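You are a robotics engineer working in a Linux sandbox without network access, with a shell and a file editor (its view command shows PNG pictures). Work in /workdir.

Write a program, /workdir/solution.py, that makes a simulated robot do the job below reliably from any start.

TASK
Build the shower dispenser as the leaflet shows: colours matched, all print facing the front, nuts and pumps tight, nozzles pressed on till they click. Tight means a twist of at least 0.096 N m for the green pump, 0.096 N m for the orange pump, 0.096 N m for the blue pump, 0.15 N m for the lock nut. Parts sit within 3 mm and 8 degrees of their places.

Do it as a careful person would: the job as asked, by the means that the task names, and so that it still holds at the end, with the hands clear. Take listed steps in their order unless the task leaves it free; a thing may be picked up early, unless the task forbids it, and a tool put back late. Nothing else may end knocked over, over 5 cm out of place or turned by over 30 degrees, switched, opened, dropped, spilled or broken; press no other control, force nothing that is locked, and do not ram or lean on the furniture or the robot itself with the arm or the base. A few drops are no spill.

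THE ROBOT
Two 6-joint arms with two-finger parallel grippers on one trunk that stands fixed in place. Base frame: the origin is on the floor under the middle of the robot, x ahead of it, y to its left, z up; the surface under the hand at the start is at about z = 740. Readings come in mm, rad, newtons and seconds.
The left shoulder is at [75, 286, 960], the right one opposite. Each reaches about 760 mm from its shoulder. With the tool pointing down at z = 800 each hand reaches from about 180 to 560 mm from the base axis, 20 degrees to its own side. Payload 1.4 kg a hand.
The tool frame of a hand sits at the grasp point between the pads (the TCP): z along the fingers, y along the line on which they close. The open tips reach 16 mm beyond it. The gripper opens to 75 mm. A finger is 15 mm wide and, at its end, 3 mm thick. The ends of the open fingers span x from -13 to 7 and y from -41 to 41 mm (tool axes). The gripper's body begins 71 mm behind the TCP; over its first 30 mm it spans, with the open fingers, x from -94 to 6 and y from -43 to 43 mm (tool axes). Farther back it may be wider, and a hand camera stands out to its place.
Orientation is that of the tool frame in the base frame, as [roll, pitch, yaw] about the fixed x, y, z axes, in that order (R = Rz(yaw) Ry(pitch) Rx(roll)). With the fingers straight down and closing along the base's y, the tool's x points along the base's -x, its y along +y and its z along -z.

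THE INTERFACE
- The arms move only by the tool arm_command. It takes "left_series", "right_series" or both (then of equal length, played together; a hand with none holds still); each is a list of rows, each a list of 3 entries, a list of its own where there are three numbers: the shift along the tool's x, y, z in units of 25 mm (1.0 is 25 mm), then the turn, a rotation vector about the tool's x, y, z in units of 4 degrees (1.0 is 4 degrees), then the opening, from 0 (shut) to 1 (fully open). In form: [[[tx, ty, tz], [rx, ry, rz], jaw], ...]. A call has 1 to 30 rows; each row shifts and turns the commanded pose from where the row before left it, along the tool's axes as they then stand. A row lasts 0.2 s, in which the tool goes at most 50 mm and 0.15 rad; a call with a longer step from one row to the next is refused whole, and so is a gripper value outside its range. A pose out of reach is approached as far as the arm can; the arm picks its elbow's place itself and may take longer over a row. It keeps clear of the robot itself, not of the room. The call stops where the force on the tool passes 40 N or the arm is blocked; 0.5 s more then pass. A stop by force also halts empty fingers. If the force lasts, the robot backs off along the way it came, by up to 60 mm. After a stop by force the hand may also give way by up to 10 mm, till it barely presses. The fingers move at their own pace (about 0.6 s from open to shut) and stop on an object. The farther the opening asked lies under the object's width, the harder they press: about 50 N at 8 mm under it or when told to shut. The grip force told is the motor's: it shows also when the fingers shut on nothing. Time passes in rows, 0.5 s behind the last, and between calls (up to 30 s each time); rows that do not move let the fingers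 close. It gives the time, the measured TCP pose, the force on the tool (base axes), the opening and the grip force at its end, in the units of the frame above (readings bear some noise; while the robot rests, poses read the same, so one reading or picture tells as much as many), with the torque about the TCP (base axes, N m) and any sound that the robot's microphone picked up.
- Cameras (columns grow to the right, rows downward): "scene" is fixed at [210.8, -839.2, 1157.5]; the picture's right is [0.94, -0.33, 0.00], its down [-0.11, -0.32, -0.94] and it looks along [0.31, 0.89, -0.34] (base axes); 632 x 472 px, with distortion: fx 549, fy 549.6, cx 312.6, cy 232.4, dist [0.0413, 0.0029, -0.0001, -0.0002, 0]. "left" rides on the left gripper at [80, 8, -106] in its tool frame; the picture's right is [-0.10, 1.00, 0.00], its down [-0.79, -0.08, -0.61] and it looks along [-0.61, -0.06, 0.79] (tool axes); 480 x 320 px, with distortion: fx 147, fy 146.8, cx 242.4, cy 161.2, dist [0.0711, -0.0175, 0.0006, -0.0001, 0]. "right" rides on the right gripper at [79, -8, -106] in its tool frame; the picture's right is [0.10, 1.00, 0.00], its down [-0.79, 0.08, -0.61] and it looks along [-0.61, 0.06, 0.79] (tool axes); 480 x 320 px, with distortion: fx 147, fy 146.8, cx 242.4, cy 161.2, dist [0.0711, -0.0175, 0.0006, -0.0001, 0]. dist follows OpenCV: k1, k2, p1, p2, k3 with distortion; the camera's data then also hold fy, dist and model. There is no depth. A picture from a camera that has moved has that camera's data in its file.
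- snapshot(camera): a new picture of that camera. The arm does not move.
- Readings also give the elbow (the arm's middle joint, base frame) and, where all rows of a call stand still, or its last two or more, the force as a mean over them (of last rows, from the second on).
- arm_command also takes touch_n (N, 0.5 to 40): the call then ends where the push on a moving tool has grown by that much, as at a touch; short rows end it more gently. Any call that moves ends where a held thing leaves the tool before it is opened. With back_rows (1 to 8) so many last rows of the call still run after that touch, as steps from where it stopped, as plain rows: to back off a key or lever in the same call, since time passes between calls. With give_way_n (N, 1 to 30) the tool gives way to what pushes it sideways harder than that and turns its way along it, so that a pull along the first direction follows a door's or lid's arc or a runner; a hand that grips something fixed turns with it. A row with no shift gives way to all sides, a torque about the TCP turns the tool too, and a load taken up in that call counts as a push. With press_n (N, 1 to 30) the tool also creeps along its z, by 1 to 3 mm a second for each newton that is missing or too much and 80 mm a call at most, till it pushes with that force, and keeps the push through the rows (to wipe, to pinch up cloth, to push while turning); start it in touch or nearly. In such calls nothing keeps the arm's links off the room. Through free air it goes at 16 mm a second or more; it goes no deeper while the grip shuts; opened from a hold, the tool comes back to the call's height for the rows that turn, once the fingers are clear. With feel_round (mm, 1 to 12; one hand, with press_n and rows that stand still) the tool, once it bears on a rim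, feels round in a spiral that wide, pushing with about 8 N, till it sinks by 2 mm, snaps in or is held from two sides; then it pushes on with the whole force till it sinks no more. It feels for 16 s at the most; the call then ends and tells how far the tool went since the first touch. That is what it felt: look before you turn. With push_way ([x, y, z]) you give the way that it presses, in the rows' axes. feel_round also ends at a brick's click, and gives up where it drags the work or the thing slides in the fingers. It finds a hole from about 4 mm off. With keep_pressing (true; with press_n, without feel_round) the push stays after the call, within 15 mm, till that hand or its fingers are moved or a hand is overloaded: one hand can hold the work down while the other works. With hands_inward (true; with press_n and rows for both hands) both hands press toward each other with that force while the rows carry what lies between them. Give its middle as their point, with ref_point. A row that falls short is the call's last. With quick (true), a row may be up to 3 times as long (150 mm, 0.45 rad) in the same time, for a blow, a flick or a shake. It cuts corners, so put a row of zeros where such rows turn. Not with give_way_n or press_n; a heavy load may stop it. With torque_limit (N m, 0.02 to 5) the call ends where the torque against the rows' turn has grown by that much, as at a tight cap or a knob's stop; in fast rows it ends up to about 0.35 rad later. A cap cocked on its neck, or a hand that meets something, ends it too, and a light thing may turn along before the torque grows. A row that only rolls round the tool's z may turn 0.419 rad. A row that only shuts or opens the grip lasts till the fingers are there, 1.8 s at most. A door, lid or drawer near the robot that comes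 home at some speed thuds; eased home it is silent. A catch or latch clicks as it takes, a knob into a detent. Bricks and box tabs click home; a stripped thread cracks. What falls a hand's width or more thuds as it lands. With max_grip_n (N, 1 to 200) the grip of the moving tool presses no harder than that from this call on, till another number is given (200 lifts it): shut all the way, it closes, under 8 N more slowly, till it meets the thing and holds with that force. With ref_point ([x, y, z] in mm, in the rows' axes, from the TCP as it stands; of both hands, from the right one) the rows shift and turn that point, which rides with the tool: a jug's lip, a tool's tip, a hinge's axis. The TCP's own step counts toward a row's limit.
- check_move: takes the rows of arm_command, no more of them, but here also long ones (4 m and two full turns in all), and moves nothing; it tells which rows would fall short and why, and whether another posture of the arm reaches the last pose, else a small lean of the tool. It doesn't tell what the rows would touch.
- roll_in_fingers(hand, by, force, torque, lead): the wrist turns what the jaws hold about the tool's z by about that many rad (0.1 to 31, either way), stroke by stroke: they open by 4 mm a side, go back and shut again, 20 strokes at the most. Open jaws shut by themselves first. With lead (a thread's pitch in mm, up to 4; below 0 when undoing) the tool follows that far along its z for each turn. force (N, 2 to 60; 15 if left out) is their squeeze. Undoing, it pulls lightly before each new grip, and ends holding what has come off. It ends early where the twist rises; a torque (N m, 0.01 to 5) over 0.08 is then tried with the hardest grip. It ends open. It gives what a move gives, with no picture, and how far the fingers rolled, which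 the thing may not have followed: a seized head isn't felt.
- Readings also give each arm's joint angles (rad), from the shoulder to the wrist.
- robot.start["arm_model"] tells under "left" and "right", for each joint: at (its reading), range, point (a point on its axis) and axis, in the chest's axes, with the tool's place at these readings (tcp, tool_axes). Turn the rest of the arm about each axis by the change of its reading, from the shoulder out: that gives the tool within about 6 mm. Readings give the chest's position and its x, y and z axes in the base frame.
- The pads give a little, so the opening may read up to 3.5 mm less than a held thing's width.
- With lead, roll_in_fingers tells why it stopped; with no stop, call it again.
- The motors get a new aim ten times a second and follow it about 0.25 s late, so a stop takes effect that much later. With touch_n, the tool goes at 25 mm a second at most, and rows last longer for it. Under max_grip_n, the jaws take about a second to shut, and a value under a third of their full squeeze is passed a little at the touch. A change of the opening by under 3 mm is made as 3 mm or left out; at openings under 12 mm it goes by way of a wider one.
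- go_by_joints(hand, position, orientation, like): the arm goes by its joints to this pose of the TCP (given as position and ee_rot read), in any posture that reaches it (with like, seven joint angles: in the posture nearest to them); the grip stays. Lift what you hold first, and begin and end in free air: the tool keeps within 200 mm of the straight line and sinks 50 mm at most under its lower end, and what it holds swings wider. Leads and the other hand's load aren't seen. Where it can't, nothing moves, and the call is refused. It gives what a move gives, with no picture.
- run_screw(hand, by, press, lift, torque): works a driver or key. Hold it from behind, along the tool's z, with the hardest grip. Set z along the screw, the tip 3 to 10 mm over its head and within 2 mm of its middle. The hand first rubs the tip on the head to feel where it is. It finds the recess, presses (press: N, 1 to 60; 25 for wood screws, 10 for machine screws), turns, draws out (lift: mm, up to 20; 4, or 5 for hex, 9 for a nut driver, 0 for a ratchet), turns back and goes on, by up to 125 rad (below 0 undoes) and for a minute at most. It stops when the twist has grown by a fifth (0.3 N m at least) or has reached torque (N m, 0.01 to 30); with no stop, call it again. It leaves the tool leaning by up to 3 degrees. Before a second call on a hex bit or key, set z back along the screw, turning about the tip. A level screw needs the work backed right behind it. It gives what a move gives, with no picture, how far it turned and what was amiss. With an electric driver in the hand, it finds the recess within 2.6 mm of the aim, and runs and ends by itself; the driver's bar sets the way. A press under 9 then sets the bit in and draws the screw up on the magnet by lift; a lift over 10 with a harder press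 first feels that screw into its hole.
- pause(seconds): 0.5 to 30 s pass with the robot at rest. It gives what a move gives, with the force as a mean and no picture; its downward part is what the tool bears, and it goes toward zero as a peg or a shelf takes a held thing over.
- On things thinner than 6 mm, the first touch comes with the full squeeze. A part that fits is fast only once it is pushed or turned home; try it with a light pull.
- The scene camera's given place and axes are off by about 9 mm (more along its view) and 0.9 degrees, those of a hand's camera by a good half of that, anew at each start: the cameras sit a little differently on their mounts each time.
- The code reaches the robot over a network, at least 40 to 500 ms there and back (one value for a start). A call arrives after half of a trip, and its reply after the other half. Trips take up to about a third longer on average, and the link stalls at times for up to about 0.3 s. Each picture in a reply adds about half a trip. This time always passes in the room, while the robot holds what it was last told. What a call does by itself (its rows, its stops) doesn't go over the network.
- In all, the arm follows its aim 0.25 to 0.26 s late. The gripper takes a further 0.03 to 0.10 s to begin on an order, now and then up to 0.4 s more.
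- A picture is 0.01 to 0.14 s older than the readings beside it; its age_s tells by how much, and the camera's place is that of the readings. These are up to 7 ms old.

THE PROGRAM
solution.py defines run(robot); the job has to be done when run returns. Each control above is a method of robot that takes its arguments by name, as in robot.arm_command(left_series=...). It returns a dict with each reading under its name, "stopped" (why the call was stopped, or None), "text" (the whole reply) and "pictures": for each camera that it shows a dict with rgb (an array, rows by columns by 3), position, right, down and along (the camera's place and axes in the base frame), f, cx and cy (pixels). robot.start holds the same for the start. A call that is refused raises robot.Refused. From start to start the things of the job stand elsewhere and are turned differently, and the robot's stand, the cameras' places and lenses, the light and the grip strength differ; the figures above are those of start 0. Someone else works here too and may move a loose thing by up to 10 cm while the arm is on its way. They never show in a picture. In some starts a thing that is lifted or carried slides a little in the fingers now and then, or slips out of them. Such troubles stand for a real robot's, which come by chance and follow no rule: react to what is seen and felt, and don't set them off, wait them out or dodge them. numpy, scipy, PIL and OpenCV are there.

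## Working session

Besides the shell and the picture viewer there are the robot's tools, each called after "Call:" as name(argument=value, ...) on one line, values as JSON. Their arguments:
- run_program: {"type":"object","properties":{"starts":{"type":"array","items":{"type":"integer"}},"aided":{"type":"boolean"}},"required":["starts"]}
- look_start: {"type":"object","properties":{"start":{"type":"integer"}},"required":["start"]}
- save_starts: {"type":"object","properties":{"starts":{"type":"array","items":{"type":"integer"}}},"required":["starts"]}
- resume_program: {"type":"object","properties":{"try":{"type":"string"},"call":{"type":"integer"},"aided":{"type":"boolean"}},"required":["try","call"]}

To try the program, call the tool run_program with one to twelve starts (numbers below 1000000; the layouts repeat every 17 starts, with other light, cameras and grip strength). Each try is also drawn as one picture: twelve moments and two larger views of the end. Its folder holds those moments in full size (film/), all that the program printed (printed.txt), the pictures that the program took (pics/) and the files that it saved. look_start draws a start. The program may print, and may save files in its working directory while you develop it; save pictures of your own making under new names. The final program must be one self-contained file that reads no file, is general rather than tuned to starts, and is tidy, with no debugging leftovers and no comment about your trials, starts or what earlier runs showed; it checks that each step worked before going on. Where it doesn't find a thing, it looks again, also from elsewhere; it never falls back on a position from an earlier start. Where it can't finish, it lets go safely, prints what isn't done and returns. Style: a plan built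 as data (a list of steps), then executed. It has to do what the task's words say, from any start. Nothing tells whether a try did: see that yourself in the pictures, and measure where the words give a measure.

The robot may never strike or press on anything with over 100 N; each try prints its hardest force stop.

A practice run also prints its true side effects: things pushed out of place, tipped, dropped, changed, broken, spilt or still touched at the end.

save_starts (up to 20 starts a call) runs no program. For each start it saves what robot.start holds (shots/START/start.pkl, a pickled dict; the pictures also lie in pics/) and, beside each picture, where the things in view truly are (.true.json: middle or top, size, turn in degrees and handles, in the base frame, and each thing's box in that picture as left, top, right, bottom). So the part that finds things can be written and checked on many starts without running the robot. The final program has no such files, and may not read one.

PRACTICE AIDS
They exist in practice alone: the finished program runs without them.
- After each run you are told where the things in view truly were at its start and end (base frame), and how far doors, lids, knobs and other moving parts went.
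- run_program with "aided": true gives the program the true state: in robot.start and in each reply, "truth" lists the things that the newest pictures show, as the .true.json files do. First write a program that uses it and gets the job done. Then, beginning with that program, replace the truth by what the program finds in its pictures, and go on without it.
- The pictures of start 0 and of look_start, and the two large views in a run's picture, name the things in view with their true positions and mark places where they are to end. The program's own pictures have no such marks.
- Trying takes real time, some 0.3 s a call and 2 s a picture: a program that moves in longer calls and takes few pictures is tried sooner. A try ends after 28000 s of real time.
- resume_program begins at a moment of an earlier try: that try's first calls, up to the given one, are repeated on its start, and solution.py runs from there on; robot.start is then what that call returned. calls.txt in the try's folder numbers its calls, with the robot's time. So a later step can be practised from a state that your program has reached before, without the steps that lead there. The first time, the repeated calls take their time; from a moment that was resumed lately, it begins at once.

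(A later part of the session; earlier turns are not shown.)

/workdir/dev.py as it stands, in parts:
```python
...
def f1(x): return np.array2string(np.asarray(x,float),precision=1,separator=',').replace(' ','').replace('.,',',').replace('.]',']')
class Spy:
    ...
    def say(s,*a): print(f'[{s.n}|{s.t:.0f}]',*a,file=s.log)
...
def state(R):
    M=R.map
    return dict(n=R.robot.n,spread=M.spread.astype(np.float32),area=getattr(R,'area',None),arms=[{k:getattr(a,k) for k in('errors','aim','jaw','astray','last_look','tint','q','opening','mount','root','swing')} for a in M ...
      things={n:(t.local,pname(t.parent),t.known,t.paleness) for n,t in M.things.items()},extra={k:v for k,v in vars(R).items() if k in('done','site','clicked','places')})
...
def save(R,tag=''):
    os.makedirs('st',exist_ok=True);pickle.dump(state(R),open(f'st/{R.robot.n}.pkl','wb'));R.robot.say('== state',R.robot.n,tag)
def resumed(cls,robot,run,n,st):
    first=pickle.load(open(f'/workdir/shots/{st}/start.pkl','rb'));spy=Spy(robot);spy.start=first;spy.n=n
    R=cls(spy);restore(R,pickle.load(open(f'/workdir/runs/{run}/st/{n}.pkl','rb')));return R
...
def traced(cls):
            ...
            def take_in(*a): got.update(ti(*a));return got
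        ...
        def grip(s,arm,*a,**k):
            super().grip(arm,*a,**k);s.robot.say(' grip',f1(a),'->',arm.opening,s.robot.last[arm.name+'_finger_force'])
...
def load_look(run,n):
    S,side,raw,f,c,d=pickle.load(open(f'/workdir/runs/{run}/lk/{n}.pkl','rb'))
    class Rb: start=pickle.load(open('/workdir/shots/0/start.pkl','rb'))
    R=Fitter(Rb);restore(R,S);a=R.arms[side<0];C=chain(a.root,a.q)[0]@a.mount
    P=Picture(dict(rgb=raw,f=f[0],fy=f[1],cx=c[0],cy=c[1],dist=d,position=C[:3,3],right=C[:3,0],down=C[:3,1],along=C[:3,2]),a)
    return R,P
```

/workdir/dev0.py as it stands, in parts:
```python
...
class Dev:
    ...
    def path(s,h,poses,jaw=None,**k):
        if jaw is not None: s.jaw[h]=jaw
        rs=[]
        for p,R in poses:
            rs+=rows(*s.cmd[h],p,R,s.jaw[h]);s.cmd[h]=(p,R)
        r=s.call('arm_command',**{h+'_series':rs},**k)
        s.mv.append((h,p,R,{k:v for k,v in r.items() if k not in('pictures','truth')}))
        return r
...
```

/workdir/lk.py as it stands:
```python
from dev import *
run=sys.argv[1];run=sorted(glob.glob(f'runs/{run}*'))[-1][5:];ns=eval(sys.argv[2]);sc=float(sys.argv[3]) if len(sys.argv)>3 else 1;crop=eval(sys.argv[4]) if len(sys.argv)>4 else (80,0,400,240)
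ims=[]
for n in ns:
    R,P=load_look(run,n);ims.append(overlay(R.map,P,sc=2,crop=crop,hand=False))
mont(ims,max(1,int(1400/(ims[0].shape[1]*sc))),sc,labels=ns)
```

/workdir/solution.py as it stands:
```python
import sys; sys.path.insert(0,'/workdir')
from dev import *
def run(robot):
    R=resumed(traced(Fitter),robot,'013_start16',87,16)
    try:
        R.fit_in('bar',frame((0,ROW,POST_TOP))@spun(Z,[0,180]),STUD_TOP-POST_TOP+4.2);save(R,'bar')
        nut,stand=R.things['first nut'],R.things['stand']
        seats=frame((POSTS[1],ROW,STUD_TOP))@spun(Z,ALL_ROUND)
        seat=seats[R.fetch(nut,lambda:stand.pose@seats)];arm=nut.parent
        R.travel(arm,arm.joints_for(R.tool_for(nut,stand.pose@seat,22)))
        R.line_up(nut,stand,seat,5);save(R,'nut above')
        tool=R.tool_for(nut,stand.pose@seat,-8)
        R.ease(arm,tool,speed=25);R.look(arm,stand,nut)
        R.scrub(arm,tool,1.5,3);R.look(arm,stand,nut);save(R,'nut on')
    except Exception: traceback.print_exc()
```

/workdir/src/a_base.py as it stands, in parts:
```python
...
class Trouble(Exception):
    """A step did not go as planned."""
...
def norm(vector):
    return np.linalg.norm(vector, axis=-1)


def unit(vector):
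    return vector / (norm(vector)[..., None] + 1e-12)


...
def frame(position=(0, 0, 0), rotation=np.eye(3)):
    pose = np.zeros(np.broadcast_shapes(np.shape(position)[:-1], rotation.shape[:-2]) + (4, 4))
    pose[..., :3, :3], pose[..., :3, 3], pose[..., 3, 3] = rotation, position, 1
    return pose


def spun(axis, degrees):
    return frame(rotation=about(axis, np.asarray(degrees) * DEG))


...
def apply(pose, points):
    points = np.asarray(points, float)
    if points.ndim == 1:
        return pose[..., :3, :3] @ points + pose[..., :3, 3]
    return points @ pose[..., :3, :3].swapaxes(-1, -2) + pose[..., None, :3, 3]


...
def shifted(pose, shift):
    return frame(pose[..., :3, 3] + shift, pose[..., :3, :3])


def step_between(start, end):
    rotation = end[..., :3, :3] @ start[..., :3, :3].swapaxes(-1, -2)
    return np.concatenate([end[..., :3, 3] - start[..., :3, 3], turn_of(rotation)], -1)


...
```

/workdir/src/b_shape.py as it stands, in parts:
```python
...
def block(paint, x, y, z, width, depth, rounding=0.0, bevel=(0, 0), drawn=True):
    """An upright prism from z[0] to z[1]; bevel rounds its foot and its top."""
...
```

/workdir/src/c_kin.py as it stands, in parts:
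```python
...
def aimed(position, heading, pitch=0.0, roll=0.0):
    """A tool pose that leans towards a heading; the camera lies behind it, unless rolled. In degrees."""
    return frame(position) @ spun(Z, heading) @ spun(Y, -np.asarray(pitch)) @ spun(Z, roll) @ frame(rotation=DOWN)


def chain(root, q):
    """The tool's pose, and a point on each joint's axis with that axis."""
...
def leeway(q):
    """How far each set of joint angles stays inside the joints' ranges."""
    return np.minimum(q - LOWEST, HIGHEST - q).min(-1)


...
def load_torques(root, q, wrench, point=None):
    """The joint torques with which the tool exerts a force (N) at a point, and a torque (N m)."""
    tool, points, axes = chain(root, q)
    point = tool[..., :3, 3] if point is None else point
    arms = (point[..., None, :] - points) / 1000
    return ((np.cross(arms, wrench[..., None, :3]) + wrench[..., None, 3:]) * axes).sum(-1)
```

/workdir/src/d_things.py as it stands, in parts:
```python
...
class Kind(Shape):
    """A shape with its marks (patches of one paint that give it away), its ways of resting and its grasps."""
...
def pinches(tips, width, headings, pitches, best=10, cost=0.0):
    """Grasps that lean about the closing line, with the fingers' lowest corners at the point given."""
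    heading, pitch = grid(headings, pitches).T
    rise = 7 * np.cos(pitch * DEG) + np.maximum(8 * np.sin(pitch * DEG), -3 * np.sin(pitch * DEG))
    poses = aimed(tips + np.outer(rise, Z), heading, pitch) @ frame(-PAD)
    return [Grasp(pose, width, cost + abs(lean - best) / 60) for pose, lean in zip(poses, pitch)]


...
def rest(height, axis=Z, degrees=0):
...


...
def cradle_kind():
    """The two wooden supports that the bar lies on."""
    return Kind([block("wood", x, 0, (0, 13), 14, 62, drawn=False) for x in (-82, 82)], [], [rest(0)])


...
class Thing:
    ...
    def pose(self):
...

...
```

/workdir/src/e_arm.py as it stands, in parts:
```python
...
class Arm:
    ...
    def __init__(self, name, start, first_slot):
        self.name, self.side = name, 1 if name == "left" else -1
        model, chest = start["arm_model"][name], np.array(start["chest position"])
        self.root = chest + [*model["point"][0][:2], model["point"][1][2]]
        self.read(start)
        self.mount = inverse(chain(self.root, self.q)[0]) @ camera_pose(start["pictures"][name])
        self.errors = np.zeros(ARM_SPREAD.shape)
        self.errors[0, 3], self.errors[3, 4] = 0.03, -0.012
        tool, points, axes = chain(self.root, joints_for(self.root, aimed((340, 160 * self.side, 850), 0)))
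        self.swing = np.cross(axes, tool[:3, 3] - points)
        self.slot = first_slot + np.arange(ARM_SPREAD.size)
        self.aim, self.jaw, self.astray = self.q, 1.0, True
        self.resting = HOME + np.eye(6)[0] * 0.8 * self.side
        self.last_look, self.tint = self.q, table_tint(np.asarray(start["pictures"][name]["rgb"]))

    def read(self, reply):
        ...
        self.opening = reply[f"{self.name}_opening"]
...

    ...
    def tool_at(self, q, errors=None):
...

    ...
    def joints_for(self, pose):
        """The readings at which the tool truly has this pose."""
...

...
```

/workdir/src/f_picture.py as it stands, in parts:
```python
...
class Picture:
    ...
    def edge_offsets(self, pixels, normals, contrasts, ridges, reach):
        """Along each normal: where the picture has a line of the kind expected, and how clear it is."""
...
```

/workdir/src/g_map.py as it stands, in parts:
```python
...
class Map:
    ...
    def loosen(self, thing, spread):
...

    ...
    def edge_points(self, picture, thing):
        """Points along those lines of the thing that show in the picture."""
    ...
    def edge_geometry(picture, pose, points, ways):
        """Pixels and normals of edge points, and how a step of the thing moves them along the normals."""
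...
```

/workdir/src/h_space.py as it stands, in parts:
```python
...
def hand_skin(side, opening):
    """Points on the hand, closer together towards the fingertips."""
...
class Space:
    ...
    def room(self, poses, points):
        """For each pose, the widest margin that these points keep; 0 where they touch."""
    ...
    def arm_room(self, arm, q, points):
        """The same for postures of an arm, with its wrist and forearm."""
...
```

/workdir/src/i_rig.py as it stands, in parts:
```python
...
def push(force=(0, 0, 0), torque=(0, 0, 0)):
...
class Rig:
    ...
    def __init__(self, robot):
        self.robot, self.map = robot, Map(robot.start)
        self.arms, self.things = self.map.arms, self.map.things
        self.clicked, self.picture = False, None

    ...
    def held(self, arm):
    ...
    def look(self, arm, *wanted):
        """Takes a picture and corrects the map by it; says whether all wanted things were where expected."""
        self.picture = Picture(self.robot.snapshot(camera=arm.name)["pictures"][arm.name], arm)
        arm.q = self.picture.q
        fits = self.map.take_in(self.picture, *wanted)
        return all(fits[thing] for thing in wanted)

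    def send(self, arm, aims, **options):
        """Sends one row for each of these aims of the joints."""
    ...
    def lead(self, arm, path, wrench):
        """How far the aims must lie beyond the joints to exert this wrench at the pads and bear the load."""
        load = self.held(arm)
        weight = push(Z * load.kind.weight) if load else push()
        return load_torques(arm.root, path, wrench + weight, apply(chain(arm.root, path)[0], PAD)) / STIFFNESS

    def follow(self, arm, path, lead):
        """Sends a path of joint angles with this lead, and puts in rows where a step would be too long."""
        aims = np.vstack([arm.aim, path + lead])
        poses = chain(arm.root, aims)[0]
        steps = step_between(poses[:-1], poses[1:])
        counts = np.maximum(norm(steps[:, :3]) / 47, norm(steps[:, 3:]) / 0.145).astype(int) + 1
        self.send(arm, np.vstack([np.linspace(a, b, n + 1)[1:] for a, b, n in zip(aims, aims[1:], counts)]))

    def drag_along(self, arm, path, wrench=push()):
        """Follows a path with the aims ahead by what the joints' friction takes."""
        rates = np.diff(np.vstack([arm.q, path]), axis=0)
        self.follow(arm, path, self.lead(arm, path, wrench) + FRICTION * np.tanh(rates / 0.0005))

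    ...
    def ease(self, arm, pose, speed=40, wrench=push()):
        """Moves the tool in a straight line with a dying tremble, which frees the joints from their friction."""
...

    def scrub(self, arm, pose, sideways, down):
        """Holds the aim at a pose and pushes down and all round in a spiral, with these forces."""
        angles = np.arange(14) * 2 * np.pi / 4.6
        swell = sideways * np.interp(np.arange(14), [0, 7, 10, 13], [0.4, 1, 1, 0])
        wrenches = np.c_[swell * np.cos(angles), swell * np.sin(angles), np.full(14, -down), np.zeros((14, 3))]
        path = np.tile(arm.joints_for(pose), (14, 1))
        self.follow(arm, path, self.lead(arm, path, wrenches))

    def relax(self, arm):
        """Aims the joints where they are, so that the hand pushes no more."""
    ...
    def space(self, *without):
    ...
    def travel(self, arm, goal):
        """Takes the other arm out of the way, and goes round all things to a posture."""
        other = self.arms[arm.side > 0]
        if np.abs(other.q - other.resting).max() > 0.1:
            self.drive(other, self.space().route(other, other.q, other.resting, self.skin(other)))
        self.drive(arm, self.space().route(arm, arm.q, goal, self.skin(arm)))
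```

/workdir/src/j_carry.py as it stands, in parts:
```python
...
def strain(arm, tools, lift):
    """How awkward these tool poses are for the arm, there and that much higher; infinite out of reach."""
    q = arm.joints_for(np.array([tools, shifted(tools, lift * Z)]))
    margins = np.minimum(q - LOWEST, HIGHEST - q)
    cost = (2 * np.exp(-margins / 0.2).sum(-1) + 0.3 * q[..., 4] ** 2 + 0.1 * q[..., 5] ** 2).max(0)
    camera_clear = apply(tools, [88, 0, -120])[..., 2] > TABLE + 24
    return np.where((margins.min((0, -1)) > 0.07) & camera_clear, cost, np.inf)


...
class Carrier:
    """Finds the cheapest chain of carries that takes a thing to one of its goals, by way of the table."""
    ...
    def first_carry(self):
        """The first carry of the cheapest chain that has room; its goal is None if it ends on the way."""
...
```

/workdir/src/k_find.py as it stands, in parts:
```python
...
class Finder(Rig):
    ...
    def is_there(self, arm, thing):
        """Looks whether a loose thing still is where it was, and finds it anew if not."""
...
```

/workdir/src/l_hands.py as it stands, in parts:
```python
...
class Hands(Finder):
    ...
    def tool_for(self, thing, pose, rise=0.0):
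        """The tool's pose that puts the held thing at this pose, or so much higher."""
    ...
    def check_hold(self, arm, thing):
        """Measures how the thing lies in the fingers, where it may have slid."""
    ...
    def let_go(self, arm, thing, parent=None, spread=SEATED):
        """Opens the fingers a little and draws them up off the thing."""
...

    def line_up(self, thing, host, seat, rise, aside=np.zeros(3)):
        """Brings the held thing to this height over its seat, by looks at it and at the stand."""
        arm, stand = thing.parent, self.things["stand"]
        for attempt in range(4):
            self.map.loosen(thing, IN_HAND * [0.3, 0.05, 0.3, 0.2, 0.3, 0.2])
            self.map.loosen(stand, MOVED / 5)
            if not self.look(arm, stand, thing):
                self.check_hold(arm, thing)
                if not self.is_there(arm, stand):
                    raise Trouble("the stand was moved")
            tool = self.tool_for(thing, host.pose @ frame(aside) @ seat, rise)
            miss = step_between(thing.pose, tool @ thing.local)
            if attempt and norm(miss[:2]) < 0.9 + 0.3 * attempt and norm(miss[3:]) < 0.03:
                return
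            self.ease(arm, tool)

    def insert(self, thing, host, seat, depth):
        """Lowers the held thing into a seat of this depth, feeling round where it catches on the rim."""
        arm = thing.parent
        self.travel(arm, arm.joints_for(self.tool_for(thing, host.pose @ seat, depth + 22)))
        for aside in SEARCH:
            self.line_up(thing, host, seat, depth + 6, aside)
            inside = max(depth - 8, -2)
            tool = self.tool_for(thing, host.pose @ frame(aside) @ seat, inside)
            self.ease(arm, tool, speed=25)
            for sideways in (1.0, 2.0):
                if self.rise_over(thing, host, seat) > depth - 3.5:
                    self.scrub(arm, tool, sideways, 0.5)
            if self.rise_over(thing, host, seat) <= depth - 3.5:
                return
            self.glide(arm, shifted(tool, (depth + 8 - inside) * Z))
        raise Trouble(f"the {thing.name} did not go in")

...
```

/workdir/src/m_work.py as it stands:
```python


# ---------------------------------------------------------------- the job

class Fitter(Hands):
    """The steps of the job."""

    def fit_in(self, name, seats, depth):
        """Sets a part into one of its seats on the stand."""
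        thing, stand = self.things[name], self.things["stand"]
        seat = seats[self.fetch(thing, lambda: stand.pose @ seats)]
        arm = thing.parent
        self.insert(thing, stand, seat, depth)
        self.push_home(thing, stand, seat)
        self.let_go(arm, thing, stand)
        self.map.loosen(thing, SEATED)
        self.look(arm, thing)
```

```bash
cd /workdir; cat > cal.py <<'EOF'
from dev import *
def fields(p,ways,ridge):
    x,y,z=p.T;s=np.sign(x);F={};ex=lambda m,v:m[:,None]*np.broadcast_to(v,p.shape)
    base=((abs(x)>119)|(abs(y)>43))&(z<FLOOR+.1);slot=(y<-26)&(y>-40)&~base&~ridge;post=(abs(x)>97)&(abs(x)<115)&~base;stud=post&(np.hypot(abs(x)-106,y-ROW)<4.5)
    F['base front']=ex(base&(y<-43),Y);F['base back']=ex(base&(y>43),Y);F['base end']=ex(base&(abs(x)>119),s[:,None]*X);F['base top']=ex(base&(z>1),Z)
    F['slot front']=ex(slot&(y<-37),Y);F['slot back']=ex(slot&(y>-29),Y);F['slot top']=ex(slot&(z>FLOOR+5),Z);F['slot foot']=ex(slot&(z<FLOOR+.1),Z)
    dx=x-62*np.round(x/62);F['slot end']=ex(slot&(abs(dx)>27),np.sign(dx)[:,None]*X)
    F['ridge front']=ex(ridge&(y<-16),Y);F['ridge back']=ex(ridge&(y>32),Y);F['ridge side']=ex(ridge&(abs(dx)>25),np.sign(dx)[:,None]*X);F['ridge z']=ex(ridge,Z)
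    rad=unit(np.c_[x-106*s,y-ROW,0*x]);F['post r']=ex(post&~stud,rad);F['stud r']=ex(stud,rad);F['post x']=ex(post,s[:,None]*X);F['post y']=ex(post,Y)
    F['post top']=ex(post&~stud&(z>POST_TOP-.5),Z);F['stud top']=ex(stud&(z>STUD_TOP-2),Z)
    return F
H=0;g=0;N=0
for run in sys.argv[1:]:
  run=sorted(glob.glob(f'runs/{run}*'))[-1][5:]
  for f in sorted(glob.glob(f'runs/{run}/lk/*.pkl')):
    R,P=load_look(run,int(os.path.basename(f)[:-4]));t=R.things['stand'];M=R.map
    if not t.known or norm(P.pose[:3,3]-t.middle)>380: continue
    r=M.fit(P,t,np.diag([1,1,1,.005,.005,.005])**2)
    if r is None or r[0]<.6 or r[1]<60: continue
    e=M.edge_points(P,t);px,nm,sl=M.edge_geometry(P,t.pose,e.points,e.ways);off,cl=P.edge_offsets(px,nm,e.contrasts,e.ridges,1.3)
    F=fields(e.points,e.ways,e.ridges);A=np.array([((v@t.pose[:3,:3].T)*sl[:,:3]).sum(1) for v in F.values()]).T
    w=cl*e.weights/(1+(off/1.)**2)**2/.4**2/3;B=np.c_[sl,e.outward]
    C=np.linalg.inv((B.T*w)@B+np.diag(1/np.array([2,2,1,.006,.006,.01,.1])**2));AB=(A.T*w)@B
    H=H+(A.T*w)@A-AB@C@AB.T;g=g+(A.T*w)@off-AB@C@(B.T*w)@off;N+=1
C=np.linalg.inv(H+np.diag([100 if k in('post y',) else .3 for k in F]));d=C@g
print(N,' | '.join(f'{k} {v:.2f}±{s:.2f}' for k,v,s in zip(F,d,np.sqrt(np.diag(C)))))
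EOF
ls runs/*/lk -d; python3 cal.py 013; python3 cal.py 012; python3 lk.py 013 "[42]" 1.5 "(40,0,440,260)"
```

```text
runs/013_start16/lk
runs/014_start16/lk
20 base front 0.19±0.13 | base back -0.36±0.16 | base end -0.22±0.12 | base top -0.50±0.19 | slot front 0.14±0.13 | slot back 0.03±0.13 | slot top -0.12±0.24 | slot foot 0.37±0.25 | slot end -0.21±0.08 | ridge front -0.37±0.13 | ridge back -0.58±0.14 | ridge side -0.02±0.04 | ridge z -0.46±0.18 | post r -0.03±0.03 | stud r -0.09±0.04 | post x -0.04±0.09 | post y 0.00±0.10 | post top -0.64±0.21 | stud top -0.44±0.23Traceback (most recent call last):
  File "/workdir/cal.py", line 25, in <module>
    C=np.linalg.inv(H+np.diag([100 if k in('post y',) else .3 for k in F]));d=C@g
                                                                       ^
NameError: name 'F' is not defined
```

```bash
cd /workdir; python3 - <<'EOF'
import re
def sub(f,a,b):
    s=open(f).read();assert s.count(a)==1,(f,a,s.count(a));open(f,'w').write(s.replace(a,b))
open('ed.py','w').write('''def sub(f,a,b):
    f='/workdir/'+f;s=open(f).read();assert s.count(a)==1,(f,a,s.count(a));open(f,'w').write(s.replace(a,b))
''')
sub('src/d_things.py','''    return Kind([block("wood", x, 0, (0, 13), 14, 62, drawn=False) for x in (-82, 82)], [], [rest(0)])''',
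'''    supports = [block("wood", x, 0, (0, 13), 14, 62, drawn=False) for x in (-82, 82)]
    return Kind([*supports, block("wood", 0, 0, (0, 4), 164, 14, drawn=False)], [], [rest(0)])''')
sub('src/i_rig.py','''        fits = self.map.take_in(self.picture, *wanted)
        return all(fits[thing] for thing in wanted)''','''        self.fits = self.map.take_in(self.picture, *wanted)
        return all(self.fits[thing] for thing in wanted)''')
sub('src/i_rig.py','''self.clicked, self.picture = False, None''','''self.clicked, self.picture, self.fits = False, None, {}''')
sub('src/i_rig.py','''        wrenches = np.c_[swell * np.cos(angles), swell * np.sin(angles), np.full(14, -down), np.zeros((14, 3))]
''','''        twist = swell * np.sin(0.63 * angles) * self.held(arm).kind.corners[:, 0].max() / 1000
        wrenches = np.c_[swell * np.cos(angles), swell * np.sin(angles), np.full(14, -down), np.outer(twist, Z)]
''')
sub('src/l_hands.py','''            if not self.look(arm, stand, thing):
                self.check_hold(arm, thing)
                if not self.is_there(arm, stand):
                    raise Trouble("the stand was moved")
''','''            self.look(arm, stand, thing)
            if not self.fits[thing]:
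                self.check_hold(arm, thing)
            if self.fits[stand] == 0 and not self.is_there(arm, stand):
                raise Trouble("the stand was moved")
''')
sub('src/l_hands.py','''    def insert(self, thing, host, seat, depth):
        """Lowers the held thing into a seat of this depth, feeling round where it catches on the rim."""
        arm = thing.parent
        self.travel(arm, arm.joints_for(self.tool_for(thing, host.pose @ seat, depth + 22)))
''','''    def insert(self, thing, host, seat, depth, peek=0.0):
        """Lowers the held thing into a seat of this depth, feeling round where it catches on the rim.

        A thing that hides the stand is first held so far in front of its seat."""
        arm = thing.parent
        self.travel(arm, arm.joints_for(self.tool_for(thing, host.pose @ frame(-peek * Y) @ seat, depth + 22)))
        if peek:
            self.line_up(thing, host, seat, depth + 14, -peek * Y, looks=1)
            self.ease(arm, self.tool_for(thing, host.pose @ seat, depth + 8), speed=60)
''')
sub('src/l_hands.py','''    def line_up(self, thing, host, seat, rise, aside=np.zeros(3)):''','''    def line_up(self, thing, host, seat, rise, aside=np.zeros(3), looks=4):''')
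sub('src/l_hands.py','''            if attempt and norm(miss[:2]) < 0.9 + 0.3 * attempt and norm(miss[3:]) < 0.03:
                return''','''            if attempt == looks or (abs(miss[2]) < 5 and norm(miss[:2]) < 0.9 + 0.3 * attempt and norm(miss[3:]) < 0.03):
                return''')
sub('src/l_hands.py','''        for attempt in range(4):
            self.map.loosen(thing''','''        for attempt in range(looks + 1):
            self.map.loosen(thing''')
sub('src/m_work.py','''name, seats, depth):''','''name, seats, depth, peek=0.0):''')
sub('src/m_work.py','''seat, depth)
        self.push''','''seat, depth, peek)
        self.push''')
sub('solution.py','+4.2)','+4.2,55)')
EOF
```

```text
(no output)
```

Call:
resume_program(try="013_start16", call=87, aided=true)

```text
start 16: the program ran to its end; ended at 285 s after 53 calls; force stops 0; side effects: hk lock nut is still touched; picture: runs/015_start16/film.png
truly, at the start (base frame, mm): dispenser stand middle [371.0, -42.0, 806.0], turned -93.0 degrees; green flask middle [240.0, 227.0, 805.0], turned -165.0 degrees; green nameplate middle [350.0, 155.0, 758.0], turned -90.0 degrees; orange flask middle [549.0, 60.0, 805.0], turned 164.0 degrees; orange nameplate middle [350.0, 305.0, 758.0], turned -90.0 degrees; blue flask middle [452.0, 330.0, 805.0], turned -28.0 degrees; blue nameplate middle [350.0, 230.0, 758.0], turned -90.0 degrees; lock bar middle [275.0, -50.0, 753.0], turned -90.0 degrees; green pump middle [505.0, -375.0, 817.0], turned -90.0 degrees; green nozzle middle [438.0, -222.0, 749.0], turned -97.0 degrees; orange pump middle [505.0, -265.0, 817.0], turned -90.0 degrees; orange nozzle middle [314.0, -314.0, 749.0], turned -55.0 degrees; blue pump middle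 [505.0, -320.0, 817.0], turned -90.0 degrees; blue nozzle middle [522.0, -179.0, 749.0], turned 88.0 degrees; lock nut middle [236.0, -226.0, 748.0], turned -110.0 degrees; lock nut middle [319.0, -231.0, 748.0], turned -125.0 degrees
truly, at the end (base frame, mm): dispenser stand middle [371.0, -42.0, 806.0], turned -93.0 degrees; green flask middle [382.0, 19.0, 811.0], turned -93.0 degrees; green nameplate middle [350.0, 155.0, 758.0], turned -90.0 degrees; orange flask middle [379.0, -43.0, 811.0], turned -93.0 degrees; orange nameplate middle [350.0, 305.0, 758.0], turned -90.0 degrees; blue flask middle [376.0, -104.0, 811.0], turned -93.0 degrees; blue nameplate middle [350.0, 230.0, 758.0], turned -90.0 degrees; lock bar middle [379.0, -42.0, 856.0], turned -93.0 degrees; green pump middle [505.0, -375.0, 817.0], turned -90.0 degrees; green nozzle middle [438.0, -222.0, 749.0], turned -97.0 degrees; orange pump middle [505.0, -265.0, 817.0], turned -90.0 degrees; orange nozzle middle [314.0, -314.0, 749.0], turned -55.0 degrees; blue pump middle [505.0, -320.0, 817.0], turned -90.0 degrees; blue nozzle middle [522.0, -179.0, 749.0], turned 88.0 degrees; lock nut middle [373.0, -148.0, 875.0], turned -113.0 degrees; lock nut middle [319.0, -231.0, 748.0], turned -125.0 degrees
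```

```bash
cd /workdir; cut -c1-220 runs/015_start16/log.txt
```

```text
[87|0] take bar right [273.5,-50.5,749.8] head 90 pitch 10 w 40
[90|190]  look r bar:0.90 true[13,-95.4,13]y3t0 err[-0.4,0.6,-0.1] bad ['orange flask']
[91|194]  ease miss [0.3,-0.6,0.7] [-0.1,-0.1,0.1] lag [0.5,3,-1.2,-1,2.3,-2.1]
[92|195]  grip [0] -> 39.0 52.3
[94|197]  look r bar:0.91 true[15,-95.3,55]y3t1 err[0.5,0.2,1.1] bad ['orange flask']
[94|197] insert bar
[96|199]  look r stand:-1.00  bar:0.82 true[-0.3,-51.1,156]y1t0 err[0.8,0.9,0.5] bad []
[97|202]  ease miss [-1.5,-0.8,-1.9] [-0.1,0.3,-0] lag [-0.2,0.6,-8.6,3.8,-2.3,1.3]
[98|202]  look r stand:-1.00  bar:0.80 true[0.6,-49,151]y0t0 err[0.8,1.2,-0.1] bad []
[99|205]  ease miss [-1,0.8,0.2] [-0,-0.2,0.2] lag [-3.8,3,-4,2.9,1.9,-0.5]
[100|205]  look r stand:-1.00  bar:0.86 true[-0.4,7,146]y0t0 err[-0.2,1.3,1.2] bad []
[101|208]  ease miss [-0.2,0.2,-1.3] [-0,-0,0] lag [-1.1,-1.1,-3.4,4.9,1.1,0.5]
[102|211]  ease miss [0.6,-0.2,2.6] [-0.2,-0.1,-0.2] lag [-0.1,1.4,8.5,-9.4,4.2,2.5]
[104|213]  grip [48] -> 48.2 0.0
[106|215]  look r bar:0.83 true[0.6,8,116]y0t0 err[-0.1,1.6,1] bad ['green nameplate', 'orange nameplate', 'blue nameplate']
[106|215] == state 106 bar
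[106|215] take first nut left [233.7,-226.6,739.9] head -82 pitch 40 w 21.4
[110|228]  look l first nut:0.00 true[190.8,-125.2,8]y-17t0 err[-0.4,-0.5,0.1] bad []
[110|228] search first nut
[110|228]  found [236.3,-244.6,740] 0 true[190.8,-125.2,8]y-17t0 err[17.5,3.2,0.2]
[110|228] take first nut left [236.3,-244.6,740] head -77 pitch 40 w 21.4
[112|231]  look l first nut:0.00 true[190.8,-125.2,8]y-17t0 err[17.5,3.2,0.2] bad []
[112|231] search first nut
[116|242]  look r bad ['green flask', 'orange pump', 'blue pump']
[118|244]  look r bad ['green flask']
[118|244]  found [232.8,-225.4,740] 0 true[190.8,-125.2,8]y-17t0 err[-0.7,-0.5,0.3]
[118|244] take first nut left [232.8,-225.4,740] head -92 pitch 40 w 21.4
[122|256]  look l first nut:0.57 true[190.8,-125.2,8]y-17t0 err[0.3,-0.4,0.3] bad ['green nozzle', 'second nut']
[123|259]  ease miss [0.5,0.1,3.2] [-0.3,0.1,-0.3] lag [-3,8.6,-4.8,0.9,7.9,4.1]
[124|260]  grip [0] -> 20.6 52.1
[126|262]  look l first nut:0.76 true[185.8,-125.4,46]y-16t1 err[1.7,-0.9,0.1] bad []
[128|265]  look l stand:-1.00  first nut:0.79 true[102.8,7.4,160]y-22t1 err[1,0.7,0.2] bad ['blue nozzle']
[129|268]  ease miss [-0.4,2,-2.4] [0.4,0.2,0.1] lag [-1.2,-0.4,-5.8,-1.6,-1.7,1.4]
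[130|268]  look l stand:-1.00  first nut:0.72 true[101.7,8.3,142]y-22t0 err[2.4,0.5,-0.6] bad ['blue flask', 'blue nozzle']
[131|271]  ease miss [-0.5,1.4,-3.5] [0.3,0.4,0.1] lag [-1.8,-3.9,-4.8,0.6,2.4,-1.1]
[132|271]  look l stand:-1.00  first nut:0.65 true[102.9,5.4,141]y-22t0 err[1.8,0.8,-0.2] bad ['blue nozzle']
[133|274]  ease miss [-0.3,1.7,-4] [0.3,0.3,0.1] lag [-1.8,-3.5,-7.2,2.5,0.8,0.6]
[134|274]  look l stand:-1.00  first nut:0.71 true[103.9,5.4,140]y-22t0 err[1,1.2,0.3] bad []
[135|277]  ease miss [-0.1,1.2,-3.5] [0.3,0.3,-0.1] lag [-1.9,-5.6,-2.1,-0.8,3,2.8]
[136|277]  look l stand:-1.00  first nut:0.81 true[104.9,5.5,141]y-22t1 err[0.5,1.3,0.3] bad []
[136|277] == state 136 nut above
[137|280]  ease miss [-0.5,-1.1,3.4] [-0.4,0.1,-0.2] lag [-0.1,3.9,4.1,-2.6,6.8,0.4]
[138|280]  look l stand:-1.00  first nut:0.69 true[105.8,7.5,135]y-20t0 err[1.1,1,0.1] bad ['blue flask']
[139|284]  scrub (1.5, 3) miss [-0.1,-0.2,3] [-0.3,-0,-0.1]
[140|284]  look l stand:-1.00  first nut:0.62 true[105.8,7.5,135]y-20t0 err[0.8,1.1,-0.3] bad ['blue flask']
[140|284] == state 140 nut on
```

```bash
cd /workdir; python3 lk.py 015 "[96,110,122,130]" 0.85 "(40,0,440,260)"
```

```text
(no output)
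```

View /workdir/v/m.png

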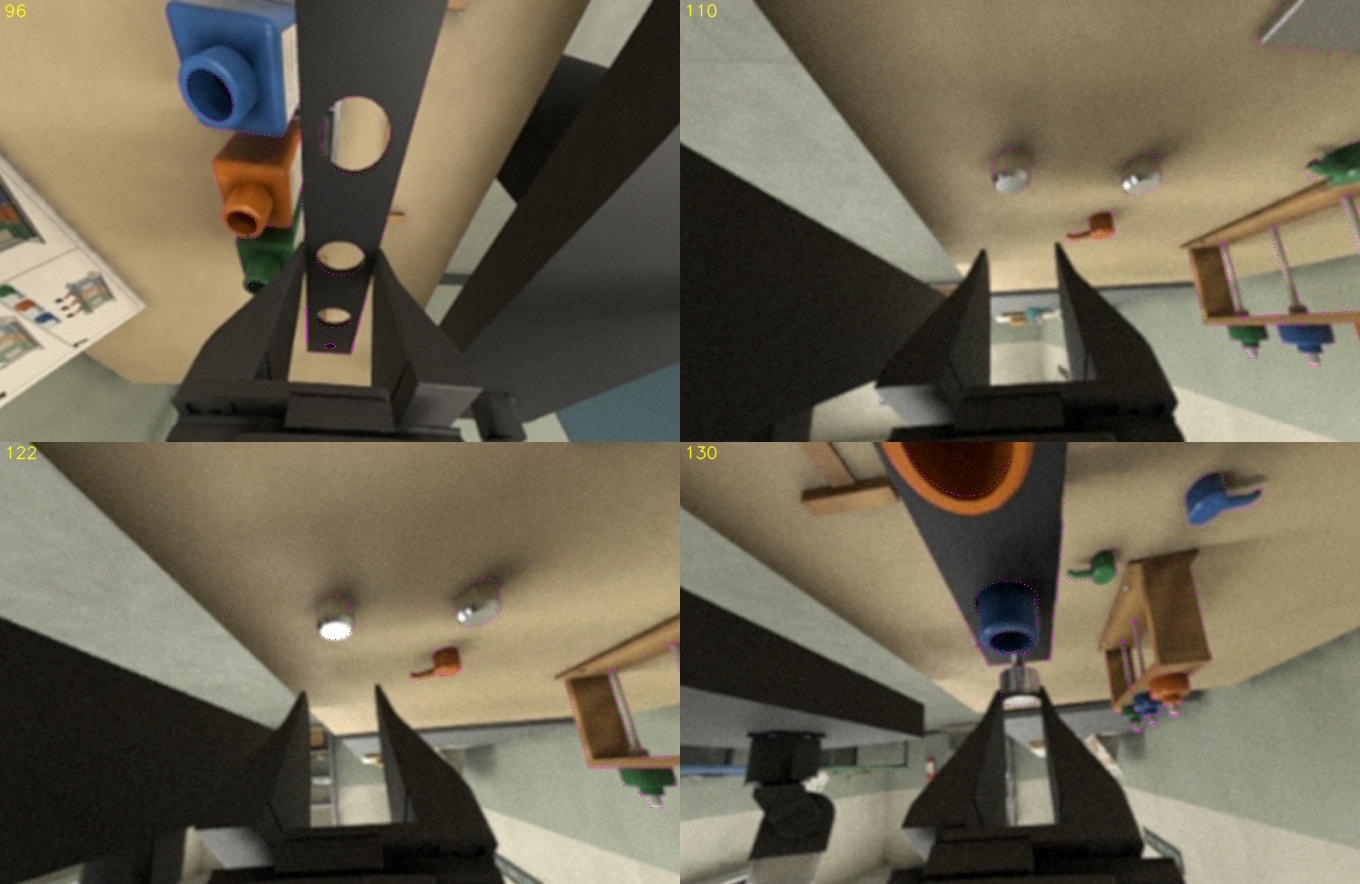

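```bash
cd /workdir; cat > t3.py <<'EOF'
from dev import *
R,P=load_look('015_start16',106);nut,stand=R.things['first nut'],R.things['stand']
seats=frame((POSTS[1],ROW,STUD_TOP))@spun(Z,ALL_ROUND)
C=Carrier(R.arms,R.space(nut),nut,stand.pose@seats,np.zeros((0,4,4)))
c=C.first_carry();n=len(nut.kind.grasps)
for k in range(2):
    print(R.arms[k].name);print(np.round(C.costs[0,k*n:(k+1)*n].reshape(24,-1).min(1),1));print(np.round(C.costs[1,k*n:(k+1)*n].reshape(24,-1).min(0),1))
a=R.arms[1]
for h in(0,90,-90): q=a.joints_for(aimed(nut.middle,h,10));print(h,q,R.space(nut).arm_room(a,q[None],hand_skin(-1,37)),R.space(nut).room(a.tool_at(q[None]),hand_skin(-1,37)),chain(a.root,q)[1][2:5].round().tolist())
EOF
python3 t3.py
```

```text
left
[inf inf inf inf inf inf inf inf 1.4 0.4 0.3 0.2 1.3 inf inf inf inf inf inf 2.9 inf inf inf inf]
[inf inf inf inf 0.4 0.3 0.3 0.5]
right
[1.7 inf inf inf inf inf inf inf inf inf 1.6 0.9 0.6 0.5 0.4 0.3 0.3 0.3 0.3 0.3 0.3 0.3 0.4 0.5]
[0.8 0.5 0.2 0.1 0.2 0.3 0.5 1. ]
0 [ 0.36  0.2   1.14 -1.52 -0.05 -0.42] [0.] [0.] [[127.0, -275.0, 1219.0], [235.0, -235.0, 994.0], [247.0, -230.0, 922.0]]
90 [ 0.45  0.19  1.15 -1.43  0.16  1.04] [0.] [0.] [[122.0, -270.0, 1219.0], [226.0, -219.0, 995.0], [233.0, -216.0, 921.0]]
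-90 [ 0.31  0.18  1.15 -1.3  -0.16 -1.95] [0.] [0.] [[125.0, -279.0, 1220.0], [235.0, -244.0, 995.0], [233.0, -245.0, 921.0]]
```

```bash
cd /workdir; python3 - <<'EOF'
from ed import sub
sub('src/j_carry.py','''    cost = (2 * np.exp(-margins / 0.2).sum(-1) + 0.3 * q[..., 4] ** 2 + 0.1 * q[..., 5] ** 2).max(0)
''','''    cost = (2 * np.exp(-margins / 0.14).sum(-1) + 0.3 * q[..., 4] ** 2 + 0.1 * q[..., 5] ** 2).max(0)
    cost += (norm((tools[..., :3, 3] - arm.root)[..., :2]) / 600) ** 3
''')
sub('src/i_rig.py','''    def follow(self, arm, path, lead):''','''    def follow(self, arm, path, lead, quick=False):''')
sub('src/i_rig.py','''        counts = np.maximum(norm(steps[:, :3]) / 47, norm(steps[:, 3:]) / 0.145).astype(int) + 1
        self.send(arm, np.vstack([np.linspace(a, b, n + 1)[1:] for a, b, n in zip(aims, aims[1:], counts)]))''',
'''        counts = np.maximum(norm(steps[:, :3]) / 47, norm(steps[:, 3:]) / (0.43 if quick else 0.145)).astype(int) + 1
        rows = [np.linspace(a, b, count + 1)[1:] for a, b, count in zip(aims, aims[1:], counts)]
        self.send(arm, np.vstack(rows), quick=quick)''')
sub('src/i_rig.py','''    def drag_along(self, arm, path, wrench=push()):''','''    def drag_along(self, arm, path, wrench=push(), quick=False):''')
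sub('src/i_rig.py','''FRICTION * np.tanh(rates / 0.0005))''','''FRICTION * np.tanh(rates / 0.0005), quick)''')
sub('src/i_rig.py','''        weight = push(Z * load.kind.weight) if load else push()
        return load_torques(arm.root, path, wrench + weight, apply(chain(arm.root, path)[0], PAD)) / STIFFNESS''',
'''        wrench = wrench + push(Z * load.kind.weight) if load else wrench
        return load_torques(arm.root, path, wrench, apply(chain(arm.root, path)[0], PAD)) / STIFFNESS + arm.droop''')
sub('src/i_rig.py','''    def scrub(self''','''    def settle(self, arm, pose, speed=40):
        """Eases to a pose in free air, and learns by how much the joints fall short there."""
        self.ease(arm, pose, speed)
        arm.droop = np.clip(arm.droop + 0.6 * (arm.joints_for(pose) - arm.q), -FRICTION, FRICTION)

    def scrub(self''')
sub('src/i_rig.py','''        other = self.arms[arm.side > 0]
''','''        other, arm.droop = self.arms[arm.side > 0], 0.0
''')
sub('src/e_arm.py','''self.aim, self.jaw, self.astray = self.q, 1.0, True''','''self.aim, self.jaw, self.astray, self.droop = self.q, 1.0, True, 0.0''')
sub('dev.py',"'errors','aim',","'errors','aim','droop',")
EOF
cat > solution.py <<'EOF'
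import sys; sys.path.insert(0,'/workdir')
from dev import *
def winding(R,axis,height,width):
    space=R.space();best=None
    for arm in R.arms:
        for pitch in (0,10,20,30):
            heads=np.arange(0,-360,-7.5)
            tools=axis@np.array([g.pose for g in pinches((0,0,height),width,heads,[pitch])])
            q=arm.joints_for(tools);ok=(leeway(q)>.06)
            ok[ok]=space.arm_room(arm,q[ok],hand_skin(arm.side,round(width+8)))>=3
            runs=np.array([np.argmin(np.r_[np.roll(ok,-k),False]) for k in range(48)]);k=runs.argmax()
            score=runs[k]-pitch/5
            if best is None or score>best[0]: best=score,arm,pitch,heads[k],(runs[k]-1)*7.5
    return best[1:]
def run(robot):
    R=resumed(traced(Fitter),robot,'015_start16',140,16);say=R.robot.say
    try:
        nut,stand=R.things['first nut'],R.things['stand'];R.let_go(nut.parent,nut,stand);R.look(R.arms[0],nut)
        nut.local[:2,3]=POSTS[1],ROW;nut.local[:3,:3]=np.eye(3)
        arm,pitch,head,arc=winding(R,nut.pose,4,21.4);say(arm.name,pitch,head,arc)
        tools=lambda h:nut.pose@np.array([g.pose for g in pinches((0,0,4),21.4,h,[pitch])])
        arm.jaw=38/75;R.travel(arm,arm.joints_for(shifted(tools([head])[0],35*Z)));R.look(arm,nut,R.things['bar'])
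        R.ease(arm,tools([head])[0]);save(R,'ready')
        for k in range(7):
            R.grip(arm,0,12)
            R.drag_along(arm,arm.joints_for(tools(np.linspace(head,head-arc,16)[1:])),push(-3*Z),quick=True)
            say('stroke lag',f1((arm.aim-arm.q)*1000),f1(arm.wrench),f1(step_between(tools([head-arc])[0],arm.pose)[:3]))
            R.relax(arm);R.grip(arm,30)
            R.drag_along(arm,arm.joints_for(tools(np.linspace(head-arc,head,13)[1:])),quick=True)
            say('back lag',f1((arm.aim-arm.q)*1000),f1(arm.wrench),f1(step_between(tools([head])[0],arm.pose)[:3]))
            R.map.loosen(nut,[0,0,1.5,0,0,0]);R.look(arm,nut,R.things['bar']);save(R)
    except Exception: traceback.print_exc()
EOF
```

```text
(no output)
```

Call:
resume_program(try="015_start16", call=140, aided=true)

```text
start 16: the program ran to its end; ended at 383 s after 50 calls; force stops 0; side effects: none; picture: runs/016_start16/film.png
truly, at the start (base frame, mm): dispenser stand middle [371.0, -42.0, 806.0], turned -93.0 degrees; green flask middle [240.0, 227.0, 805.0], turned -165.0 degrees; green nameplate middle [350.0, 155.0, 758.0], turned -90.0 degrees; orange flask middle [549.0, 60.0, 805.0], turned 164.0 degrees; orange nameplate middle [350.0, 305.0, 758.0], turned -90.0 degrees; blue flask middle [452.0, 330.0, 805.0], turned -28.0 degrees; blue nameplate middle [350.0, 230.0, 758.0], turned -90.0 degrees; lock bar middle [275.0, -50.0, 753.0], turned -90.0 degrees; green pump middle [505.0, -375.0, 817.0], turned -90.0 degrees; green nozzle middle [438.0, -222.0, 749.0], turned -97.0 degrees; orange pump middle [505.0, -265.0, 817.0], turned -90.0 degrees; orange nozzle middle [314.0, -314.0, 749.0], turned -55.0 degrees; blue pump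 middle [505.0, -320.0, 817.0], turned -90.0 degrees; blue nozzle middle [522.0, -179.0, 749.0], turned 88.0 degrees; lock nut middle [236.0, -226.0, 748.0], turned -110.0 degrees; lock nut middle [319.0, -231.0, 748.0], turned -125.0 degrees
truly, at the end (base frame, mm): dispenser stand middle [371.0, -42.0, 806.0], turned -93.0 degrees; green flask middle [382.0, 19.0, 811.0], turned -93.0 degrees; green nameplate middle [350.0, 155.0, 758.0], turned -90.0 degrees; orange flask middle [379.0, -43.0, 811.0], turned -93.0 degrees; orange nameplate middle [350.0, 305.0, 758.0], turned -90.0 degrees; blue flask middle [376.0, -104.0, 811.0], turned -93.0 degrees; blue nameplate middle [350.0, 230.0, 758.0], turned -90.0 degrees; lock bar middle [379.0, -43.0, 856.0], turned -93.0 degrees; green pump middle [505.0, -375.0, 817.0], turned -90.0 degrees; green nozzle middle [438.0, -222.0, 749.0], turned -97.0 degrees; orange pump middle [505.0, -265.0, 817.0], turned -90.0 degrees; orange nozzle middle [314.0, -314.0, 749.0], turned -55.0 degrees; blue pump middle [505.0, -320.0, 817.0], turned -90.0 degrees; blue nozzle middle [522.0, -179.0, 749.0], turned 88.0 degrees; lock nut middle [373.0, -148.0, 869.0], turned 63.0 degrees; lock nut middle [319.0, -231.0, 748.0], turned -125.0 degrees
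```

```bash
cd /workdir; cut -c1-200 runs/016_start16/log.txt | grep -v state
```

```text
[142|287]  grip [29.6] -> 29.8 0.0
[144|289]  look l first nut:0.56 true[105.8,7.5,135]y-20t0 err[-0.1,2,0.6] bad ['orange nozzle']
[144|289] right 0 -120.0 232.5
[147|301]  look r first nut:0.65 true[105.8,7.5,135]y-20t0 err[0,0.9,0.6] bar:0.65 true[0.6,8,116]y0t0 err[-0.2,1,0.8] bad []
[148|304]  ease miss [-1.3,-1,-0.4] [0,0.1,-0.2] lag [0.8,4.1,-6.4,1.7,-0.9,2.4]
[149|306]  grip [0,12] -> 21.1 14.5
[150|310] stroke lag [2.7,4.1,9.3,5.6,-7.4,-7.4] [4.2,1,2.6,-0,0,0] [-1.2,-1.2,-1.9]
[152|312]  grip [30] -> 30.1 0.0
[153|316] back lag [-5.1,-6.8,1.5,-3.9,1,7.7] [1.1,0.5,-0.3,-0,0,-0] [-1.6,-0.4,-0.8]
[154|316]  look r first nut:0.65 true[105.8,7.5,134]y109t0 err[0.1,1,-0.5] bar:0.58 true[-0.4,8,116]y0t0 err[0.8,1,0.8] bad []
[155|318]  grip [0,12] -> 21.1 12.7
[156|321] stroke lag [-0.2,6.8,11.4,0.2,-5.1,-5.2] [1.4,0.4,3.1,-0,-0,0.1] [-1.8,-0.8,-0.6]
[158|324]  grip [30] -> 30.1 0.0
[159|327] back lag [-6,-9.3,2.8,-3.8,2.8,9.1] [3.6,3,-0.1,-0,0.1,-0] [-1.4,-0.3,-1.1]
[160|327]  look r first nut:0.62 true[105.8,7.5,133]y-124t0 err[0.2,0.9,-0.1] bar:0.59 true[-0.4,8,116]y0t0 err[0.7,1,0.8] bad []
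[161|329]  grip [0,12] -> 21.1 13.6
[162|332] stroke lag [2.6,1.8,9.8,4.8,-10,-10.2] [3.3,0.9,2.2,-0.1,0.1,0.1] [-1.7,-0.8,-2.3]
[164|335]  grip [30] -> 30.2 0.1
[165|338] back lag [-5.2,-7.5,0.4,2,1,5.9] [3.5,2.1,0.5,-0,0,0] [-0.8,0.2,-1.1]
[166|338]  look r first nut:0.68 true[105.8,7.5,133]y4t0 err[0.3,0.9,-1.2] bar:0.60 true[0.6,8,116]y0t0 err[-0.3,0.8,0.8] bad []
[167|340]  grip [0,12] -> 21.3 13.7
[168|344] stroke lag [-3.3,5.2,9.3,3.5,-11.2,4.3] [2.7,1.1,3.9,-0.1,0.1,0.1] [-2.2,1.2,-1.3]
[170|346]  grip [30] -> 30.2 0.1
[171|349] back lag [-5.7,-4.6,-1.3,-0.7,2,10] [3.3,2.1,0,-0,0,-0] [-1.7,-0.5,-0.6]
[172|349]  look r first nut:0.56 true[105.8,7.5,132]y132t0 err[0.3,0.8,-0.6] bar:0.59 true[0.6,8,116]y0t0 err[-0.3,0.8,0.8] bad []
[173|351]  grip [0,12] -> 21.1 12.5
[174|355] stroke lag [0.9,4.7,8.1,5.9,-13.5,-4.1] [2.4,0.7,2.8,-0.1,0,-0] [-1.9,0.3,-1.6]
[176|357]  grip [30] -> 30.1 0.0
[177|360] back lag [-5.3,-7.7,0.8,-2.2,0.6,8.4] [3.4,2.1,0.1,-0,0.1,-0.1] [-1.6,-0.3,-1.1]
[178|360]  look r first nut:0.55 true[105.8,7.5,131]y-99t0 err[0.3,0.8,-0.8] bar:0.59 true[0.6,8,116]y0t0 err[-0.3,0.8,0.8] bad []
[179|362]  grip [0,12] -> 21.1 13.3
[180|366] stroke lag [-1.6,2,11.9,1.8,-10.6,-1] [2.8,0,3.2,-0,0,0.1] [-1.9,0.7,-1.7]
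[182|368]  grip [30] -> 30.1 0.0
[183|372] back lag [-4.4,-10.7,9.5,-9.7,0.5,13.2] [0.5,1.4,-0.3,-0,0,-0] [-0.9,-0.3,-0.1]
[184|372]  look r first nut:0.49 true[105.8,7.5,130]y28t0 err[0.3,0.8,-0.6] bar:0.59 true[0.6,8,116]y0t0 err[-0.3,0.7,0.8] bad []
[185|374]  grip [0,12] -> 21.3 13.5
[186|377] stroke lag [-1.2,5.2,5.7,9.5,-13.3,0.5] [2.2,0.8,2.9,-0.1,-0,0] [-1.9,1,-2]
[188|380]  grip [30] -> 30.2 0.1
[189|383] back lag [-6.3,-8.4,4,-4.9,1.5,10.8] [3.3,2.9,-0.2,-0.1,0.1,-0] [-1.4,-0.1,-0.6]
[190|383]  look r first nut:0.47 true[105.8,7.5,129]y156t0 err[0.3,0.7,-0.3] bar:0.60 true[0.6,8,116]y0t0 err[-0.3,0.7,0.8] bad []
```

```bash
cd /workdir; cat > solution.py <<'EOF'
import sys; sys.path.insert(0,'/workdir')
from dev import *
def run(robot):
    R=resumed(traced(Fitter),robot,'016_start16',190,16);say=R.robot.say
    try:
        nut=R.things['first nut'];arm=R.arms[1];pitch,head,arc=0,-120,232.5
        tools=lambda h:nut.pose@np.array([g.pose for g in pinches((0,0,4),21.4,h,[pitch])])
        def rep(s): say(s,'lag',f1((arm.aim-arm.q)*1000),arm.wrench[3:],arm.opening,R.robot.last['right_finger_force'])
        for k,N in enumerate((6,6,6,6,9,12,18,26,200)):
            R.grip(arm,0,N);a=arc if k<4 else 60
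            R.drag_along(arm,arm.joints_for(tools(head-np.r_[np.linspace(0,a-10,1+int(a/20))[1:],a-5,a-2.5,a])),push(-2*Z),quick=True)
            rep('stroke')
            R.grip(arm,27)
            R.drag_along(arm,arm.joints_for(tools(np.linspace(head-a,head,2+int(a/22))[1:])),quick=True)
            R.map.loosen(nut,[0,0,1.5,0,0,0]);R.look(arm,nut);save(R)
    except Exception: traceback.print_exc()
EOF
```

```text
(no output)
```

Call:
resume_program(try="016_start16", call=190, aided=true)

```text
start 16: the program ran to its end; ended at 456 s after 45 calls; force stops 0; side effects: none; picture: runs/017_start16/film.png
truly, at the start (base frame, mm): dispenser stand middle [371.0, -42.0, 806.0], turned -93.0 degrees; green flask middle [240.0, 227.0, 805.0], turned -165.0 degrees; green nameplate middle [350.0, 155.0, 758.0], turned -90.0 degrees; orange flask middle [549.0, 60.0, 805.0], turned 164.0 degrees; orange nameplate middle [350.0, 305.0, 758.0], turned -90.0 degrees; blue flask middle [452.0, 330.0, 805.0], turned -28.0 degrees; blue nameplate middle [350.0, 230.0, 758.0], turned -90.0 degrees; lock bar middle [275.0, -50.0, 753.0], turned -90.0 degrees; green pump middle [505.0, -375.0, 817.0], turned -90.0 degrees; green nozzle middle [438.0, -222.0, 749.0], turned -97.0 degrees; orange pump middle [505.0, -265.0, 817.0], turned -90.0 degrees; orange nozzle middle [314.0, -314.0, 749.0], turned -55.0 degrees; blue pump middle [505.0, -320.0, 817.0], turned -90.0 degrees; blue nozzle middle [522.0, -179.0, 749.0], turned 88.0 degrees; lock nut middle [236.0, -226.0, 748.0], turned -110.0 degrees; lock nut middle [319.0, -231.0, 748.0], turned -125.0 degrees
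truly, at the end (base frame, mm): dispenser stand middle [371.0, -42.0, 806.0], turned -93.0 degrees; green flask middle [382.0, 19.0, 811.0], turned -93.0 degrees; green nameplate middle [350.0, 155.0, 758.0], turned -90.0 degrees; orange flask middle [379.0, -43.0, 811.0], turned -93.0 degrees; orange nameplate middle [350.0, 305.0, 758.0], turned -90.0 degrees; blue flask middle [376.0, -105.0, 811.0], turned -93.0 degrees; blue nameplate middle [350.0, 230.0, 758.0], turned -90.0 degrees; lock bar middle [379.0, -43.0, 856.0], turned -93.0 degrees; green pump middle [505.0, -375.0, 817.0], turned -90.0 degrees; green nozzle middle [438.0, -222.0, 749.0], turned -97.0 degrees; orange pump middle [505.0, -265.0, 817.0], turned -90.0 degrees; orange nozzle middle [314.0, -314.0, 749.0], turned -55.0 degrees; blue pump middle [505.0, -320.0, 817.0], turned -90.0 degrees; blue nozzle middle [522.0, -179.0, 749.0], turned 88.0 degrees; lock nut middle [373.0, -148.0, 867.0], turned -129.0 degrees; lock nut middle [319.0, -231.0, 748.0], turned -125.0 degrees
```

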